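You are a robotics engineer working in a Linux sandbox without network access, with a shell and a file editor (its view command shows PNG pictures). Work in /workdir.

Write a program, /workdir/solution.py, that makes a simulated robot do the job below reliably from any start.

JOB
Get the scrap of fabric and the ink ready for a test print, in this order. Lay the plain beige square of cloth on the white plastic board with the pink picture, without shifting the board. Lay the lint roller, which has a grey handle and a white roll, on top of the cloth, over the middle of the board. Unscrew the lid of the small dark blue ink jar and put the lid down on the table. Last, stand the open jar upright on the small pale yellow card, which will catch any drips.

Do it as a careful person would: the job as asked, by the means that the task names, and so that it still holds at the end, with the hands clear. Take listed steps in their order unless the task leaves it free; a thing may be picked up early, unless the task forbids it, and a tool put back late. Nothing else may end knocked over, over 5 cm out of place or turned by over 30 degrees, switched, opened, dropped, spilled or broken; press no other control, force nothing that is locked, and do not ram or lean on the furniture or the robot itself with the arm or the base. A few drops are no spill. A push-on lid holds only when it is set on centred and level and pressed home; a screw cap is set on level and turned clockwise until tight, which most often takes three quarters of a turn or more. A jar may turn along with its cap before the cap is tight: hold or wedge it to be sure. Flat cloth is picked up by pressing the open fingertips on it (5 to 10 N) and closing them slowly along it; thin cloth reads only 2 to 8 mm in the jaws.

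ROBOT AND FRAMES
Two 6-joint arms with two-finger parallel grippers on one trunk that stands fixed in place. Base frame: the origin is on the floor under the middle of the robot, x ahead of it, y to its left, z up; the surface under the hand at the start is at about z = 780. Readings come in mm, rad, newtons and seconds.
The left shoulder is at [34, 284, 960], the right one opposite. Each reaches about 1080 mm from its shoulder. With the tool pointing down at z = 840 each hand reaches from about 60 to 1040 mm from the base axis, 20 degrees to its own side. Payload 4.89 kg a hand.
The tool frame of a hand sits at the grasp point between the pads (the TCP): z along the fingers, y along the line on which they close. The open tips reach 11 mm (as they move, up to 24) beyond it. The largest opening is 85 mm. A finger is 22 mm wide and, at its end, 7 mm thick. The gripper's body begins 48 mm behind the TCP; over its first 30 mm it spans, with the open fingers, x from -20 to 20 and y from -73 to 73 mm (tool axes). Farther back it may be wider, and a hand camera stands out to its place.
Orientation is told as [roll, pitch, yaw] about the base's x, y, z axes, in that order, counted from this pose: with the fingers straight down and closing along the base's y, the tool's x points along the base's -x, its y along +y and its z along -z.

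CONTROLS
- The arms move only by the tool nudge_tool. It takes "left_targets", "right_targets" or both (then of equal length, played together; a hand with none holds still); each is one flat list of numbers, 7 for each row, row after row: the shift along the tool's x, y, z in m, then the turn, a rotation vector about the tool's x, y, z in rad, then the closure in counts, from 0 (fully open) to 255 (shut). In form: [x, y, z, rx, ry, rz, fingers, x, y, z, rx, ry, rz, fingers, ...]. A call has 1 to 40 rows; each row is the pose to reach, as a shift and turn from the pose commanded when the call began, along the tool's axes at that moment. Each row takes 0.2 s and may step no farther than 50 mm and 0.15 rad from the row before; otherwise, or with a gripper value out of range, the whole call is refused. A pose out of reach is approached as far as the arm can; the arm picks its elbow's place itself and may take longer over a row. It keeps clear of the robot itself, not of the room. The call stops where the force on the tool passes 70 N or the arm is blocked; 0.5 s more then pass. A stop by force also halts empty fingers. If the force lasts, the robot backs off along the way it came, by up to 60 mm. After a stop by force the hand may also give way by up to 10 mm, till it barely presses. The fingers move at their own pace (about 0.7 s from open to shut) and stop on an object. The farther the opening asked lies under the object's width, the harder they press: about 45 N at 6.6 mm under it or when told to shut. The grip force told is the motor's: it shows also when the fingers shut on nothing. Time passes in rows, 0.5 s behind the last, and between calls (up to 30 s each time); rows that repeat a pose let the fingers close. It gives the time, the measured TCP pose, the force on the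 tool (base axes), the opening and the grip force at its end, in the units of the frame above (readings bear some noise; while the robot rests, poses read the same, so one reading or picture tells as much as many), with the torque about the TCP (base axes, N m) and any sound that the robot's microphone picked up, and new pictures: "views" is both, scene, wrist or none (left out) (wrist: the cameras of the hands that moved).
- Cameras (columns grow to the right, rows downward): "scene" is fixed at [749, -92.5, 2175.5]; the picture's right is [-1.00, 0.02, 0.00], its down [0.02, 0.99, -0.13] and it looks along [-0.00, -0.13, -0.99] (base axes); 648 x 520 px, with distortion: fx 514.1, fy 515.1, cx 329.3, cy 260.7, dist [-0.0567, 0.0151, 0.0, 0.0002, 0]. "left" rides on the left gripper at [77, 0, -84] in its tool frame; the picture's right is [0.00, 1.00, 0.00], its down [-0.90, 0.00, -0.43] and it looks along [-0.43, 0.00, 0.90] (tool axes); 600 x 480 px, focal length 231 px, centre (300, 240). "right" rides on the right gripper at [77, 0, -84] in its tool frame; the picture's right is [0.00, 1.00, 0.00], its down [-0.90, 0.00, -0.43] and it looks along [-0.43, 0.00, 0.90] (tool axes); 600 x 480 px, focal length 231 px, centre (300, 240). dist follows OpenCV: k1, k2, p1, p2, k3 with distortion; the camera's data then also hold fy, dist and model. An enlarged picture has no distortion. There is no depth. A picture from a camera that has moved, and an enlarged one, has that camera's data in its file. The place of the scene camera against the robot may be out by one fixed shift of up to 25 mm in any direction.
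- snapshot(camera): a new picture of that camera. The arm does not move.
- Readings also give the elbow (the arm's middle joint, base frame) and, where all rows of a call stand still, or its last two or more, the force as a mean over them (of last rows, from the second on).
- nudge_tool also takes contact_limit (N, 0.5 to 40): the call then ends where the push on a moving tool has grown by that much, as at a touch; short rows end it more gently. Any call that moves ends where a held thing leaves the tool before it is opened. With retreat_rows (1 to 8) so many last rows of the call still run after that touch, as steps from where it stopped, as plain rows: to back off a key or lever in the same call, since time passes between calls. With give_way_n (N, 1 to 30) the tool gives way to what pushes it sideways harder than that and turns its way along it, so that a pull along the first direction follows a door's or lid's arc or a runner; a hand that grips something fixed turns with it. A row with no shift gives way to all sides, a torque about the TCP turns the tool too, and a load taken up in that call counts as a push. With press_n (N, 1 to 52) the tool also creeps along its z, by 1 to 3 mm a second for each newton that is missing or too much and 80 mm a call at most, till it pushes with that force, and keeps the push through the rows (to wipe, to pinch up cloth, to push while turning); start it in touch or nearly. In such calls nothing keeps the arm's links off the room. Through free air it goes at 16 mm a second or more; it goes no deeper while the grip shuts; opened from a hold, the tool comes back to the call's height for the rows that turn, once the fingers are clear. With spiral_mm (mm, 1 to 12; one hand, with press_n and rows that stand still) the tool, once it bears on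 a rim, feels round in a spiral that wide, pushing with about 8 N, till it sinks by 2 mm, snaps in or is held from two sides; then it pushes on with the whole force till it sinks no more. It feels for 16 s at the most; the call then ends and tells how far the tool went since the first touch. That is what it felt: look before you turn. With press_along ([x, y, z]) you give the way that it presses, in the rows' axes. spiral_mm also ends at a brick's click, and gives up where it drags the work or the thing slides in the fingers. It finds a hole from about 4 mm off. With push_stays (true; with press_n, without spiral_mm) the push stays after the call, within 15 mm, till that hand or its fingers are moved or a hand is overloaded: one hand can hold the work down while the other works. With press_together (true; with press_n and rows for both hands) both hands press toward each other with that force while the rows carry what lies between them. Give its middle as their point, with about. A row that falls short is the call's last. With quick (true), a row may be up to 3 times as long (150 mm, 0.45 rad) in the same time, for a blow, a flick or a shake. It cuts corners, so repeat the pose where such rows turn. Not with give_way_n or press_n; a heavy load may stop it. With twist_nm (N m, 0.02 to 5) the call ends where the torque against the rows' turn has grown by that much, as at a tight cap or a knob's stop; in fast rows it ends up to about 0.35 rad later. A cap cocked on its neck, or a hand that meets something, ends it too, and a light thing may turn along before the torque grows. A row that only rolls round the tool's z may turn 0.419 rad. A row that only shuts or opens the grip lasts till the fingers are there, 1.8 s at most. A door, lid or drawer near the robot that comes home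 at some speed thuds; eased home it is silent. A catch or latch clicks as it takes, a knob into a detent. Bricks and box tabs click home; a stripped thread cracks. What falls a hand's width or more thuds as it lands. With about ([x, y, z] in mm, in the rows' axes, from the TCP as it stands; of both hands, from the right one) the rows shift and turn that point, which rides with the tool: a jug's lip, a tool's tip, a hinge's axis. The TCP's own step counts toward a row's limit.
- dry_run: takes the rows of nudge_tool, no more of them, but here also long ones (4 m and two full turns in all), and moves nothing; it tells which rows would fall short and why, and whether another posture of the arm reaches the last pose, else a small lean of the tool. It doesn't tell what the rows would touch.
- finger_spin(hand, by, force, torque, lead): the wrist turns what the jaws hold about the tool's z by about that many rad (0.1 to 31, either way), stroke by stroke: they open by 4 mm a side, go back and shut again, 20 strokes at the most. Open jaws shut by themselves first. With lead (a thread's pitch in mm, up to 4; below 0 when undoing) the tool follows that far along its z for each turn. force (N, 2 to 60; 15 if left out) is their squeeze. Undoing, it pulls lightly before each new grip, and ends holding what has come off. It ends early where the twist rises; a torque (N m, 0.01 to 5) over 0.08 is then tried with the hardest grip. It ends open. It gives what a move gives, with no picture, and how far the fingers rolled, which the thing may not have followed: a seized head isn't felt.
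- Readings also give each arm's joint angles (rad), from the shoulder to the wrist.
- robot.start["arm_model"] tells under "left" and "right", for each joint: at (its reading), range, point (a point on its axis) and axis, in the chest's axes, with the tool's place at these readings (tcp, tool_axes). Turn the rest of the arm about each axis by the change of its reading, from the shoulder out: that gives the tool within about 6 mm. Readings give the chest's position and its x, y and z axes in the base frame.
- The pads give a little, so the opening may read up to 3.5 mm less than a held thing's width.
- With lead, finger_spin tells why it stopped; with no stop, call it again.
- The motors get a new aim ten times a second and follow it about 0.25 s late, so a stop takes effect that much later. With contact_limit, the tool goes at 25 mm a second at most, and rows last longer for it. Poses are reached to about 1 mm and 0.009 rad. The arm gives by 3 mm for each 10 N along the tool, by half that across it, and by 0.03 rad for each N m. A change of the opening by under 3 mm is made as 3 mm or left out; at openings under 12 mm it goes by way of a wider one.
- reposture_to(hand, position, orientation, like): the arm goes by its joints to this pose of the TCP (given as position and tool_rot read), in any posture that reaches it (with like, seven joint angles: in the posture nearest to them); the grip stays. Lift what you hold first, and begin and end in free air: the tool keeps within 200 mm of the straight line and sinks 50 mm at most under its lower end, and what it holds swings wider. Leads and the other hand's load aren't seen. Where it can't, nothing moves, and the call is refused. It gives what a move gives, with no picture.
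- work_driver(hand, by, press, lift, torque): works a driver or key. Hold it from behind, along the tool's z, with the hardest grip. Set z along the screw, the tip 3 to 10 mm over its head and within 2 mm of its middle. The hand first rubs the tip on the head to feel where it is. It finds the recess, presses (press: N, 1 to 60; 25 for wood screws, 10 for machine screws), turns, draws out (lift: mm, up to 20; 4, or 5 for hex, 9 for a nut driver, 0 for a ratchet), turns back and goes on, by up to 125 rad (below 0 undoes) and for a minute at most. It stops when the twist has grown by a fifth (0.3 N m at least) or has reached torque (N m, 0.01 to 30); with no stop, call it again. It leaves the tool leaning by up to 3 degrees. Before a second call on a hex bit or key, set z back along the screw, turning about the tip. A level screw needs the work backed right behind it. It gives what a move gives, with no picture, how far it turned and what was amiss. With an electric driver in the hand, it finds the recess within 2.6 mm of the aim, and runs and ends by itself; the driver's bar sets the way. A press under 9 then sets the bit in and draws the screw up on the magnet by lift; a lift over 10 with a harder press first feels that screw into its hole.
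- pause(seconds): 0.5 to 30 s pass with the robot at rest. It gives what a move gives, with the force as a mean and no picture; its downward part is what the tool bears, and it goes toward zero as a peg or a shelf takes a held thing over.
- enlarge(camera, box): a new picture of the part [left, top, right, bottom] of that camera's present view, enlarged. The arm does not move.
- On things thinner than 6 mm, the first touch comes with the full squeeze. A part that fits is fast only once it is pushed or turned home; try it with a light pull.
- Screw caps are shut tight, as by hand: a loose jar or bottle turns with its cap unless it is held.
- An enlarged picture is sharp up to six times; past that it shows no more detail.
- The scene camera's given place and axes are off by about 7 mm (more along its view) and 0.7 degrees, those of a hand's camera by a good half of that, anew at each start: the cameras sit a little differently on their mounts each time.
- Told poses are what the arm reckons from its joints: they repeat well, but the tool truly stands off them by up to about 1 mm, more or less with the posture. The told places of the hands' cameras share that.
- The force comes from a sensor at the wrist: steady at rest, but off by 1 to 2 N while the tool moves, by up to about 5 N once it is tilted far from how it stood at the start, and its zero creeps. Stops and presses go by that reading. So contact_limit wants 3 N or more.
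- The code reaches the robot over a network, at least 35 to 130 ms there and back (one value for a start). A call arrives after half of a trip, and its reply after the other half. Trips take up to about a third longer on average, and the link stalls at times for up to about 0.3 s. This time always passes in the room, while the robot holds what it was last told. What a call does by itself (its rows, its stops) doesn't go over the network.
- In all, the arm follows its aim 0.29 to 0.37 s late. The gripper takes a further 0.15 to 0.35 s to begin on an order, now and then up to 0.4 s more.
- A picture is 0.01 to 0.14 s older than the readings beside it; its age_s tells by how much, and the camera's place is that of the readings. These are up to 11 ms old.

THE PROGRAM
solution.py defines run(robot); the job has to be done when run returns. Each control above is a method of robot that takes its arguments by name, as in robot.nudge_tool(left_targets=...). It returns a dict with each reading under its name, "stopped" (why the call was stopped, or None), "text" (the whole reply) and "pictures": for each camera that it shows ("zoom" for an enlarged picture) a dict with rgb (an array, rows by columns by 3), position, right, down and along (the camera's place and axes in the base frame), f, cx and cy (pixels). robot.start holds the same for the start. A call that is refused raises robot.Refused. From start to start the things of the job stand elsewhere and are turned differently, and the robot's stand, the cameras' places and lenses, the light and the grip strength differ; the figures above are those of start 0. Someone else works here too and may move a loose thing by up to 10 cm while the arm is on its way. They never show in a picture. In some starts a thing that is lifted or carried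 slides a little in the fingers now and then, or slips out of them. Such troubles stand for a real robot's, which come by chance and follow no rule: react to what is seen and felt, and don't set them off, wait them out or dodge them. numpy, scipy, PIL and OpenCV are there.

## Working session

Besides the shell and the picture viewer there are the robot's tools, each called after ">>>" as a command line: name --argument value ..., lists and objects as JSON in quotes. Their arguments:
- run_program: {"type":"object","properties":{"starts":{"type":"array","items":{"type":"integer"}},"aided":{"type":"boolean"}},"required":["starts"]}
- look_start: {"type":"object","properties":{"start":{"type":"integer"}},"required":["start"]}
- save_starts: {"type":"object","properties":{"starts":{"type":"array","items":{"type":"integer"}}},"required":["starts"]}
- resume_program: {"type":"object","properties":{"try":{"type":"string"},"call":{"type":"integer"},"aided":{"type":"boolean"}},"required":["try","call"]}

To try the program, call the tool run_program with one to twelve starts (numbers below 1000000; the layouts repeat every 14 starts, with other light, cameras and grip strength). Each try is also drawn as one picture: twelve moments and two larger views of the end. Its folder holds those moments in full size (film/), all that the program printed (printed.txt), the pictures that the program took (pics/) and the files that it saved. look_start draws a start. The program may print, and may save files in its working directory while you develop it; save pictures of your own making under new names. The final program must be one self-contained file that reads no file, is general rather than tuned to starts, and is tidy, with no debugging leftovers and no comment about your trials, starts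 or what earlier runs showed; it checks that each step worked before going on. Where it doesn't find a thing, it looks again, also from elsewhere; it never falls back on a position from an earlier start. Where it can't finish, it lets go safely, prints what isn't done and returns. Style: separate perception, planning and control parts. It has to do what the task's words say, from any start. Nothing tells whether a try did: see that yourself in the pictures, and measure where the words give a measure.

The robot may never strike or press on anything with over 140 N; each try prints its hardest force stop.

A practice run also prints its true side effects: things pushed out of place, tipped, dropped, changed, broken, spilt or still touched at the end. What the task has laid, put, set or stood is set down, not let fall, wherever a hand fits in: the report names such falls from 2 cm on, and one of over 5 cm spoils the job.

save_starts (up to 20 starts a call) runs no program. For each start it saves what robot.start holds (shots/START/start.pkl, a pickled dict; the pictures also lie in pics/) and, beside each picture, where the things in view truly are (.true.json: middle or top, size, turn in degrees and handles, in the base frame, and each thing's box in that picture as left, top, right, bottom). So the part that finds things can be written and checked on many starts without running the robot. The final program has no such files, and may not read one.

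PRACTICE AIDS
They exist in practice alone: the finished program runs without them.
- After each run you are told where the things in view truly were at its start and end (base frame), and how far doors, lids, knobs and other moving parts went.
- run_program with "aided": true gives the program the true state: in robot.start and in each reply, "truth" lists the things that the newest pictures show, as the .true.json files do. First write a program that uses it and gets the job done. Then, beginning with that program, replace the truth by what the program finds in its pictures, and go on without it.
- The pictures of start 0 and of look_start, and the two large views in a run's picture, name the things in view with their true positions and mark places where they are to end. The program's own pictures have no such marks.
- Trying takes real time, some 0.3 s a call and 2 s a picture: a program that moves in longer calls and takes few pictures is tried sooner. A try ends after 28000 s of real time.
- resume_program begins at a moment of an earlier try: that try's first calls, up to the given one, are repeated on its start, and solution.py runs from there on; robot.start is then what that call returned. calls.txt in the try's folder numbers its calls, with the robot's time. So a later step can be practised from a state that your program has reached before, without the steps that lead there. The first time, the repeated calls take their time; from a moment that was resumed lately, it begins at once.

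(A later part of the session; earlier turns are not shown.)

```bash
cd /workdir/dev; awk '$1>=93 && $1<=122' ../runs/013_start12/log.txt | grep -v "set_jaws" | sed -E 's/take_lid_off\///; s/\{.*\}//; s/\["stopped in row ([0-9]+).*/STOP\1/' | cut -c1-170; echo; awk '$1>=78 && $1<=96' ../runs/013_start1/log.txt | grep -v "set_jaws" | sed -E 's/take_lid_off\///; s/\{.*\}//; s/\["stopped in row ([0-9]+).*/STOP\1/' | cut -c1-170
```

```text
94 t=235.3 _run_code/unscrew  |r [527.3, 180.1, 868.4] rpy[0, 0, 50] F[0.6, 1.1, -0.5] w66.8 g0.1 
96 t=240.3 _run_code/unscrew  |r [523.2, 181.3, 869.5] rpy[0, 0, 110] F[-7.1, 2.1, 2.4] w52.4 g54.8 
97 t=242.3 unscrew/lid_comes_away  |r [522.9, 181.1, 870.3] rpy[0, 0, 110] F[-5.0, 3.7, -5.9] w52.4 g54.4 
99 t=247.5 _run_code/unscrew  |r [528.3, 179.5, 872.4] rpy[0, 0, 50] F[0.7, 0.1, -0.2] w67.2 g0.0 
101 t=252.3 _run_code/unscrew  |r [523.2, 181.1, 873.9] rpy[0, 0, 110] F[-9.1, 2.0, 12.5] w52.0 g55.4 
102 t=254.3 unscrew/lid_comes_away  |r [523.4, 181.3, 874.0] rpy[0, 0, 110] F[-7.1, 2.0, 2.8] w52.0 g55.0 
104 t=259.1 _run_code/unscrew  |r [528.5, 179.5, 868.1] rpy[-1, 0, 50] F[0.7, 0.3, -0.7] w66.8 g0.1 
106 t=263.6 _run_code/unscrew  |r [523.4, 181.2, 869.3] rpy[0, 0, 110] F[-5.1, 2.6, 2.9] w52.0 g55.1 
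107 t=265.6 unscrew/lid_comes_away  |r [524.1, 180.6, 872.6] rpy[0, 0, 110] F[-3.4, 3.6, -1.9] w52.0 g55.3 
109 t=270.5 _run_code/unscrew  |r [527.4, 179.5, 870.9] rpy[0, 0, 50] F[0.5, 0.1, 0.1] w66.8 g0.0 
111 t=275.3 _run_code/unscrew  |r [523.4, 181.1, 871.2] rpy[0, 0, 110] F[-6.1, 1.5, 5.0] w52.0 g55.3 
112 t=277.2 unscrew/lid_comes_away  |r [523.8, 180.8, 873.6] rpy[0, 0, 110] F[-4.0, 2.1, -1.1] w52.0 g55.2 
114 t=282.0 _run_code/unscrew  |r [526.5, 180.3, 870.8] rpy[0, 0, 50] F[0.4, 0.3, -0.1] w66.8 g0.1 
116 t=286.9 _run_code/unscrew  |r [523.4, 181.2, 871.1] rpy[0, 0, 110] F[-6.3, 1.1, 2.1] w52.0 g54.5 
117 t=288.8 unscrew/lid_comes_away  |r [524.1, 180.8, 874.0] rpy[0, 0, 110] F[-3.6, 1.9, -2.7] w52.0 g54.2 
119 t=293.6 _run_code/unscrew  |r [526.2, 180.7, 871.1] rpy[0, 0, 50] F[0.7, 0.3, -0.1] w66.8 g0.0 
121 t=298.5 _run_code/unscrew  |r [523.3, 181.0, 871.6] rpy[0, 0, 110] F[-4.8, 0.9, 2.0] w52.4 g54.9 
122 t=300.4 unscrew/lid_comes_away  |r [523.3, 180.7, 873.7] rpy[0, 0, 110] F[-3.0, 1.2, -2.1] w52.4 g55.1 

79 t=189.8 _run_code/unscrew  |r [528.2, 124.3, 873.2] rpy[0, 0, 50] F[0.1, 0.5, -0.4] w67.0 g0.1 
81 t=194.2 _run_code/unscrew  |r [526.3, 125.2, 874.3] rpy[0, 0, 110] F[-5.1, -0.3, 12.5] w51.8 g55.0 
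82 t=196.1 unscrew/lid_comes_away  |r [526.3, 125.2, 874.4] rpy[0, 0, 110] F[-2.7, 1.9, 1.9] w51.8 g54.9 
84 t=199.8 _run_code/unscrew  |r [526.6, 124.8, 868.8] rpy[0, 0, 50] F[0.2, 0.3, 0.2] w67.0 g0.1 
86 t=204.4 _run_code/unscrew  |r [526.2, 125.0, 869.3] rpy[0, 0, 110] F[-0.6, 0.1, -0.3] w52.6 g55.4 
87 t=206.3 unscrew/lid_comes_away  |r [526.2, 125.0, 874.8] rpy[0, 0, 110] F[-0.1, 0.4, -0.2] w52.6 g55.1 
88 t=207.7 _run_code/put_lid_down  |r [526.4, 125.0, 891.1] rpy[0, 0, 110] F[0.5, 0.4, -0.3] w52.6 g55.4 
89 t=210.7 _run_code/put_lid_down  |r [437.9, 61.3, 813.3] rpy[0, 0, 110] F[0.2, 0.4, 0.3] w52.6 g55.2 
90 t=212.8 put_lid_down/touch_down  |r [437.9, 61.0, 801.0] rpy[0, 0, 110] F[0.2, 0.6, 0.8] w52.6 g55.1 STOP8
92 t=216.2 put_lid_down/release  |r [438.0, 60.8, 900.9] rpy[0, 0, 110] F[0.5, 0.3, -0.1] w71.3 g0.2 
94 t=219.5 put_lid_down/release  |l [543.5, 226.4, 843.1] rpy[-1, 75, 80] F[-0.3, -3.1, -0.4] w85.0 g0.1 
95 t=224.2 look_at/park/travel  |r [401.0, -680.6, 1017.8] rpy[0, 0, 0] F[0.3, 0.3, -0.4] w85.3 g0.1 
96 t=231.6 _close_look/look_at/travel  |l [566.0, 100.7, 994.7] rpy[0, 0, -32] F[-0.1, 0.1, -0.4] w85.0 g0.0 
```

```bash
cd /workdir/dev; awk '$1>=95 && $1<=105' ../runs/013_start12/log.txt | sed -E 's/take_lid_off\///; s/\{.*\}//' | cut -c1-330; sed -n 95,101p ../runs/013_start12/calls.txt | cut -c1-250
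```

```text
95 t=237.6 unscrew/grip/set_jaws  |r [526.5, 180.8, 868.7] rpy[0, 0, 50] F[-1.6, 1.9, 0.1] w52.4 g55.3 
96 t=240.3 _run_code/unscrew  |r [523.2, 181.3, 869.5] rpy[0, 0, 110] F[-7.1, 2.1, 2.4] w52.4 g54.8 
97 t=242.3 unscrew/lid_comes_away  |r [522.9, 181.1, 870.3] rpy[0, 0, 110] F[-5.0, 3.7, -5.9] w52.4 g54.4 
98 t=245.0 unscrew/set_jaws  |r [521.8, 181.4, 869.6] rpy[0, 0, 110] F[-0.3, 0.1, -1.1] w67.2 g0.1 
99 t=247.5 _run_code/unscrew  |r [528.3, 179.5, 872.4] rpy[0, 0, 50] F[0.7, 0.1, -0.2] w67.2 g0.0 
100 t=249.8 unscrew/grip/set_jaws  |r [527.0, 180.1, 873.5] rpy[0, 0, 50] F[-2.9, 3.0, 1.8] w52.0 g55.2 
101 t=252.3 _run_code/unscrew  |r [523.2, 181.1, 873.9] rpy[0, 0, 110] F[-9.1, 2.0, 12.5] w52.0 g55.4 
102 t=254.3 unscrew/lid_comes_away  |r [523.4, 181.3, 874.0] rpy[0, 0, 110] F[-7.1, 2.0, 2.8] w52.0 g55.0 
103 t=256.5 unscrew/set_jaws  |r [522.5, 181.6, 874.1] rpy[0, 0, 110] F[0.1, -0.2, 0.3] w66.8 g0.0 
104 t=259.1 _run_code/unscrew  |r [528.5, 179.5, 868.1] rpy[-1, 0, 50] F[0.7, 0.3, -0.7] w66.8 g0.1 
105 t=261.1 unscrew/grip/set_jaws  |r [527.2, 180.5, 868.7] rpy[0, 0, 50] F[-4.1, 3.1, 3.3] w52.0 g54.7 
95 237.6 s nudge_tool
96 240.3 s nudge_tool
97 242.3 s nudge_tool
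98 245.0 s nudge_tool
99 247.5 s nudge_tool
100 249.8 s nudge_tool
101 252.3 s nudge_tool
```

```bash
cd /workdir/dev; sed -n 7,52p ../runs/013_start12/log.txt | sed -E 's/_run_code\///; s/\{.*\}//' | grep -v "snap" | cut -c1-230
```

```text
      find card ['scene'] ([766.2, 184.2], 21.6, 0.9, 1.0) ('TRUE', [767.0, 198.0, 781.0], 21.0, 0, None)
3 t=13.2 _close_look/look_at/travel  |r [586.0, -266.6, 1162.8] rpy[0, 0, 16] F[-0.3, 0.1, -0.2] w85.2 g0.1 
      find board ['right'] ([556.3, -247.7], -29.2, 0.9, 1.0) ('TRUE', [556.0, -256.0, 781.0], 62.0, 0, None)
5 t=17.4 look_at/park/travel  |r [400.2, -680.6, 1019.8] rpy[0, 0, 0] F[0.6, 0.0, -0.7] w85.2 g0.1 
6 t=20.9 _close_look/look_at/travel  |l [523.8, 176.1, 1163.2] rpy[0, 0, -28] F[-0.1, 0.4, -0.8] w85.2 g0.0 
      find cloth ['left'] ([497.0, 211.0], -2.4, 0.87, 1.0) ('TRUE', [501.0, 209.0, 781.0], None, None, 1.0)
8 t=26.7 lay_cloth/pinch_cloth/travel  |l [619.8, 326.2, 902.8] rpy[0, 0, -92] F[0.5, -0.8, -0.3] w50.3 g0.1 |r [610.0, 85.8, 902.2] rpy[0, 0, -93] F[0.8, -0.1, 0.2] w50.3 g0.1 
      find cloth ['left', 'right'] ([502.5, 210.5], -0.8, 0.92, 0.96) ('TRUE', [501.0, 209.0, 781.0], None, None, 1.0)
11 t=28.3 lay_cloth/pinch_cloth  |l [614.9, 332.1, 831.4] rpy[0, 0, -89] F[0.3, -0.1, -0.1] w50.3 g0.1 |r [619.1, 86.9, 832.5] rpy[0, 0, -89] F[0.0, -0.5, 0.4] w50.3 g0.2 
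12 t=30.1 lay_cloth/pinch_cloth/reach_in  |l [614.5, 330.8, 807.9] rpy[0, 0, -89] F[0.5, -0.1, -0.1] w50.3 g0.0 |r [618.8, 86.8, 807.8] rpy[0, 0, -89] F[0.8, 0.4, 0.3] w50.3 g0.0 
13 t=31.8 lay_cloth/pinch_cloth/set_jaws  |l [614.7, 331.3, 802.6] rpy[0, 0, -89] F[-1.1, 0.3, 9.2] w50.8 g2.3 |r [618.8, 86.9, 802.7] rpy[0, 0, -89] F[1.3, -1.3, 7.3] w50.3 g0.6 
14 t=35.4 lay_cloth/pinch_cloth/set_jaws  |l [614.9, 330.9, 806.2] rpy[0, 0, -89] F[-1.1, -0.3, 6.4] w2.4 g55.6 |r [619.1, 87.7, 806.0] rpy[0, 0, -89] F[0.0, -0.5, 8.2] w0.0 g50.9 
15 t=37.8 let_go/release/set_jaws  |r [619.5, 87.4, 806.3] rpy[0, 0, -89] F[0.6, -0.2, 0.7] w49.6 g0.0 
16 t=39.5 let_go/release  |r [618.0, 87.2, 902.8] rpy[0, 0, -89] F[0.8, 0.5, -0.9] w49.6 g0.1 
17 t=40.6 let_go/touch_down  |l [615.0, 331.0, 806.5] rpy[0, 0, -89] F[0.1, -0.3, 1.4] w2.4 g55.6 ["stopped in row 3 (left hand): the force on the tool changed by as much as was asked; the commanded pose now lies on the row's line
18 t=47.9 let_go/release/set_jaws  |l [614.2, 331.2, 806.0] rpy[0, 0, -89] F[0.2, -0.3, -0.4] w50.3 g0.1 
19 t=49.4 let_go/release  |l [613.7, 331.1, 905.6] rpy[0, 0, -89] F[0.6, 0.2, -0.8] w50.3 g0.0 
20 t=53.8 look_at/park/travel  |l [401.6, 601.1, 1019.8] rpy[0, 0, 0] F[0.3, -0.2, -0.4] w85.2 g0.1 
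21 t=58.5 _close_look/look_at/travel  |r [581.6, -238.8, 1162.9] rpy[0, 0, 19] F[0.7, 0.7, -0.8] w85.2 g0.1 
      find board ['right'] ([555.5, -248.5], -29.2, 0.89, 1.0) ('TRUE', [556.0, -256.0, 781.0], 62.0, 0, None)
23 t=62.5 look_at/park/travel  |r [399.9, -679.3, 1018.2] rpy[0, 0, 0] F[0.5, 0.3, -0.1] w85.2 g0.0 
24 t=66.1 _close_look/look_at/travel  |l [527.8, 197.6, 1161.2] rpy[0, 0, -25] F[-0.7, 0.3, -0.7] w85.2 g0.1 
      find cloth ['left'] ([510.0, 214.0], -3.2, 0.81, 1.0) ('TRUE', [519.0, 212.0, 781.0], None, None, 1.0)
26 t=71.9 lay_cloth/pinch_cloth/travel  |l [633.1, 327.4, 901.9] rpy[0, 0, -93] F[0.0, -0.3, 0.2] w50.3 g0.0 |r [619.8, 87.7, 902.2] rpy[0, 0, -93] F[1.1, -0.4, 0.6] w50.3 g0.0 
      find cloth ['left', 'right'] ([521.5, 213.5], -3.4, 0.86, 0.96) ('TRUE', [519.0, 212.0, 781.0], None, None, 1.0)
29 t=73.5 lay_cloth/pinch_cloth  |l [619.9, 330.5, 832.0] rpy[0, 0, -88] F[0.1, 0.2, -0.5] w50.3 g0.1 |r [630.4, 90.7, 831.8] rpy[0, 0, -88] F[-0.1, -0.5, 0.6] w50.3 g0.0 
30 t=75.3 lay_cloth/pinch_cloth/reach_in  |l [620.6, 330.5, 807.7] rpy[0, 0, -88] F[0.6, 0.3, -0.2] w50.3 g0.1 |r [630.1, 92.1, 807.9] rpy[0, 0, -87] F[0.1, 0.3, -0.3] w50.3 g0.0 
31 t=77.0 lay_cloth/pinch_cloth/set_jaws  |l [620.5, 330.6, 802.7] rpy[0, 0, -88] F[-1.3, -0.2, 8.8] w50.8 g1.4 |r [630.2, 92.2, 802.5] rpy[0, 0, -87] F[-0.4, -0.7, 8.3] w50.8 g2.1 
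32 t=85.8 lay_cloth/pinch_cloth/set_jaws  |l [620.8, 330.7, 806.0] rpy[0, 0, -88] F[0.5, -0.5, 6.4] w2.4 g55.4 |r [629.8, 92.6, 805.8] rpy[0, 0, -88] F[-0.8, 0.0, 7.0] w2.4 g55.7 
33 t=87.1 lay_cloth/pinch_cloth/carry_cloth  |l [615.1, 328.5, 828.9] rpy[-1, 0, -88] F[0.0, 0.5, -0.8] w2.4 g55.6 |r [624.5, 92.9, 828.0] rpy[0, 0, -88] F[1.2, 0.0, -1.4] w2.4 g55.7 
34 t=90.7 lay_cloth/carry_cloth  |l [497.1, 323.6, 1072.7] rpy[0, 0, -88] F[-0.1, 0.3, -0.7] w2.4 g54.7 |r [508.4, 87.8, 1073.0] rpy[0, 0, -88] F[1.4, -0.5, -1.1] w2.4 g55.4 
35 t=98.1 lay_cloth/carry_cloth  |l [372.8, -334.0, 1073.6] rpy[0, 0, -29] F[0.5, 0.5, -0.3] w2.4 g55.7 |r [579.9, -448.5, 1072.1] rpy[0, 0, -29] F[0.8, 1.3, 0.9] w2.0 g55.6 
      find board ['left', 'right'] ([552.7, -251.3], -27.6, 0.84, 0.87) ('TRUE', [556.0, -256.0, 781.0], 62.0, 0, None)
38 t=103.4 lay_cloth/carry_cloth  |l [500.7, -103.9, 835.7] rpy[0, 0, -29] F[0.2, 0.0, 0.0] w2.4 g55.5 |r [706.9, -220.0, 834.6] rpy[0, 0, -29] F[0.2, 0.0, 1.0] w2.0 g55.3 
39 t=106.0 lay_cloth/carry_cloth  |l [498.0, -110.7, 807.9] rpy[0, 0, -29] F[0.0, 0.1, 2.4] w2.4 g55.8 |r [703.1, -225.6, 807.8] rpy[0, 0, -29] F[0.3, 0.8, 2.0] w2.0 g56.3 
40 t=108.4 lay_cloth/spread_and_release  |l [509.7, -88.6, 804.3] rpy[0, 0, -29] F[-0.2, -0.9, 1.7] w50.3 g0.8 |r [715.5, -203.6, 804.6] rpy[0, 0, -29] F[0.0, -0.3, 0.5] w50.3 g0.2 
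```

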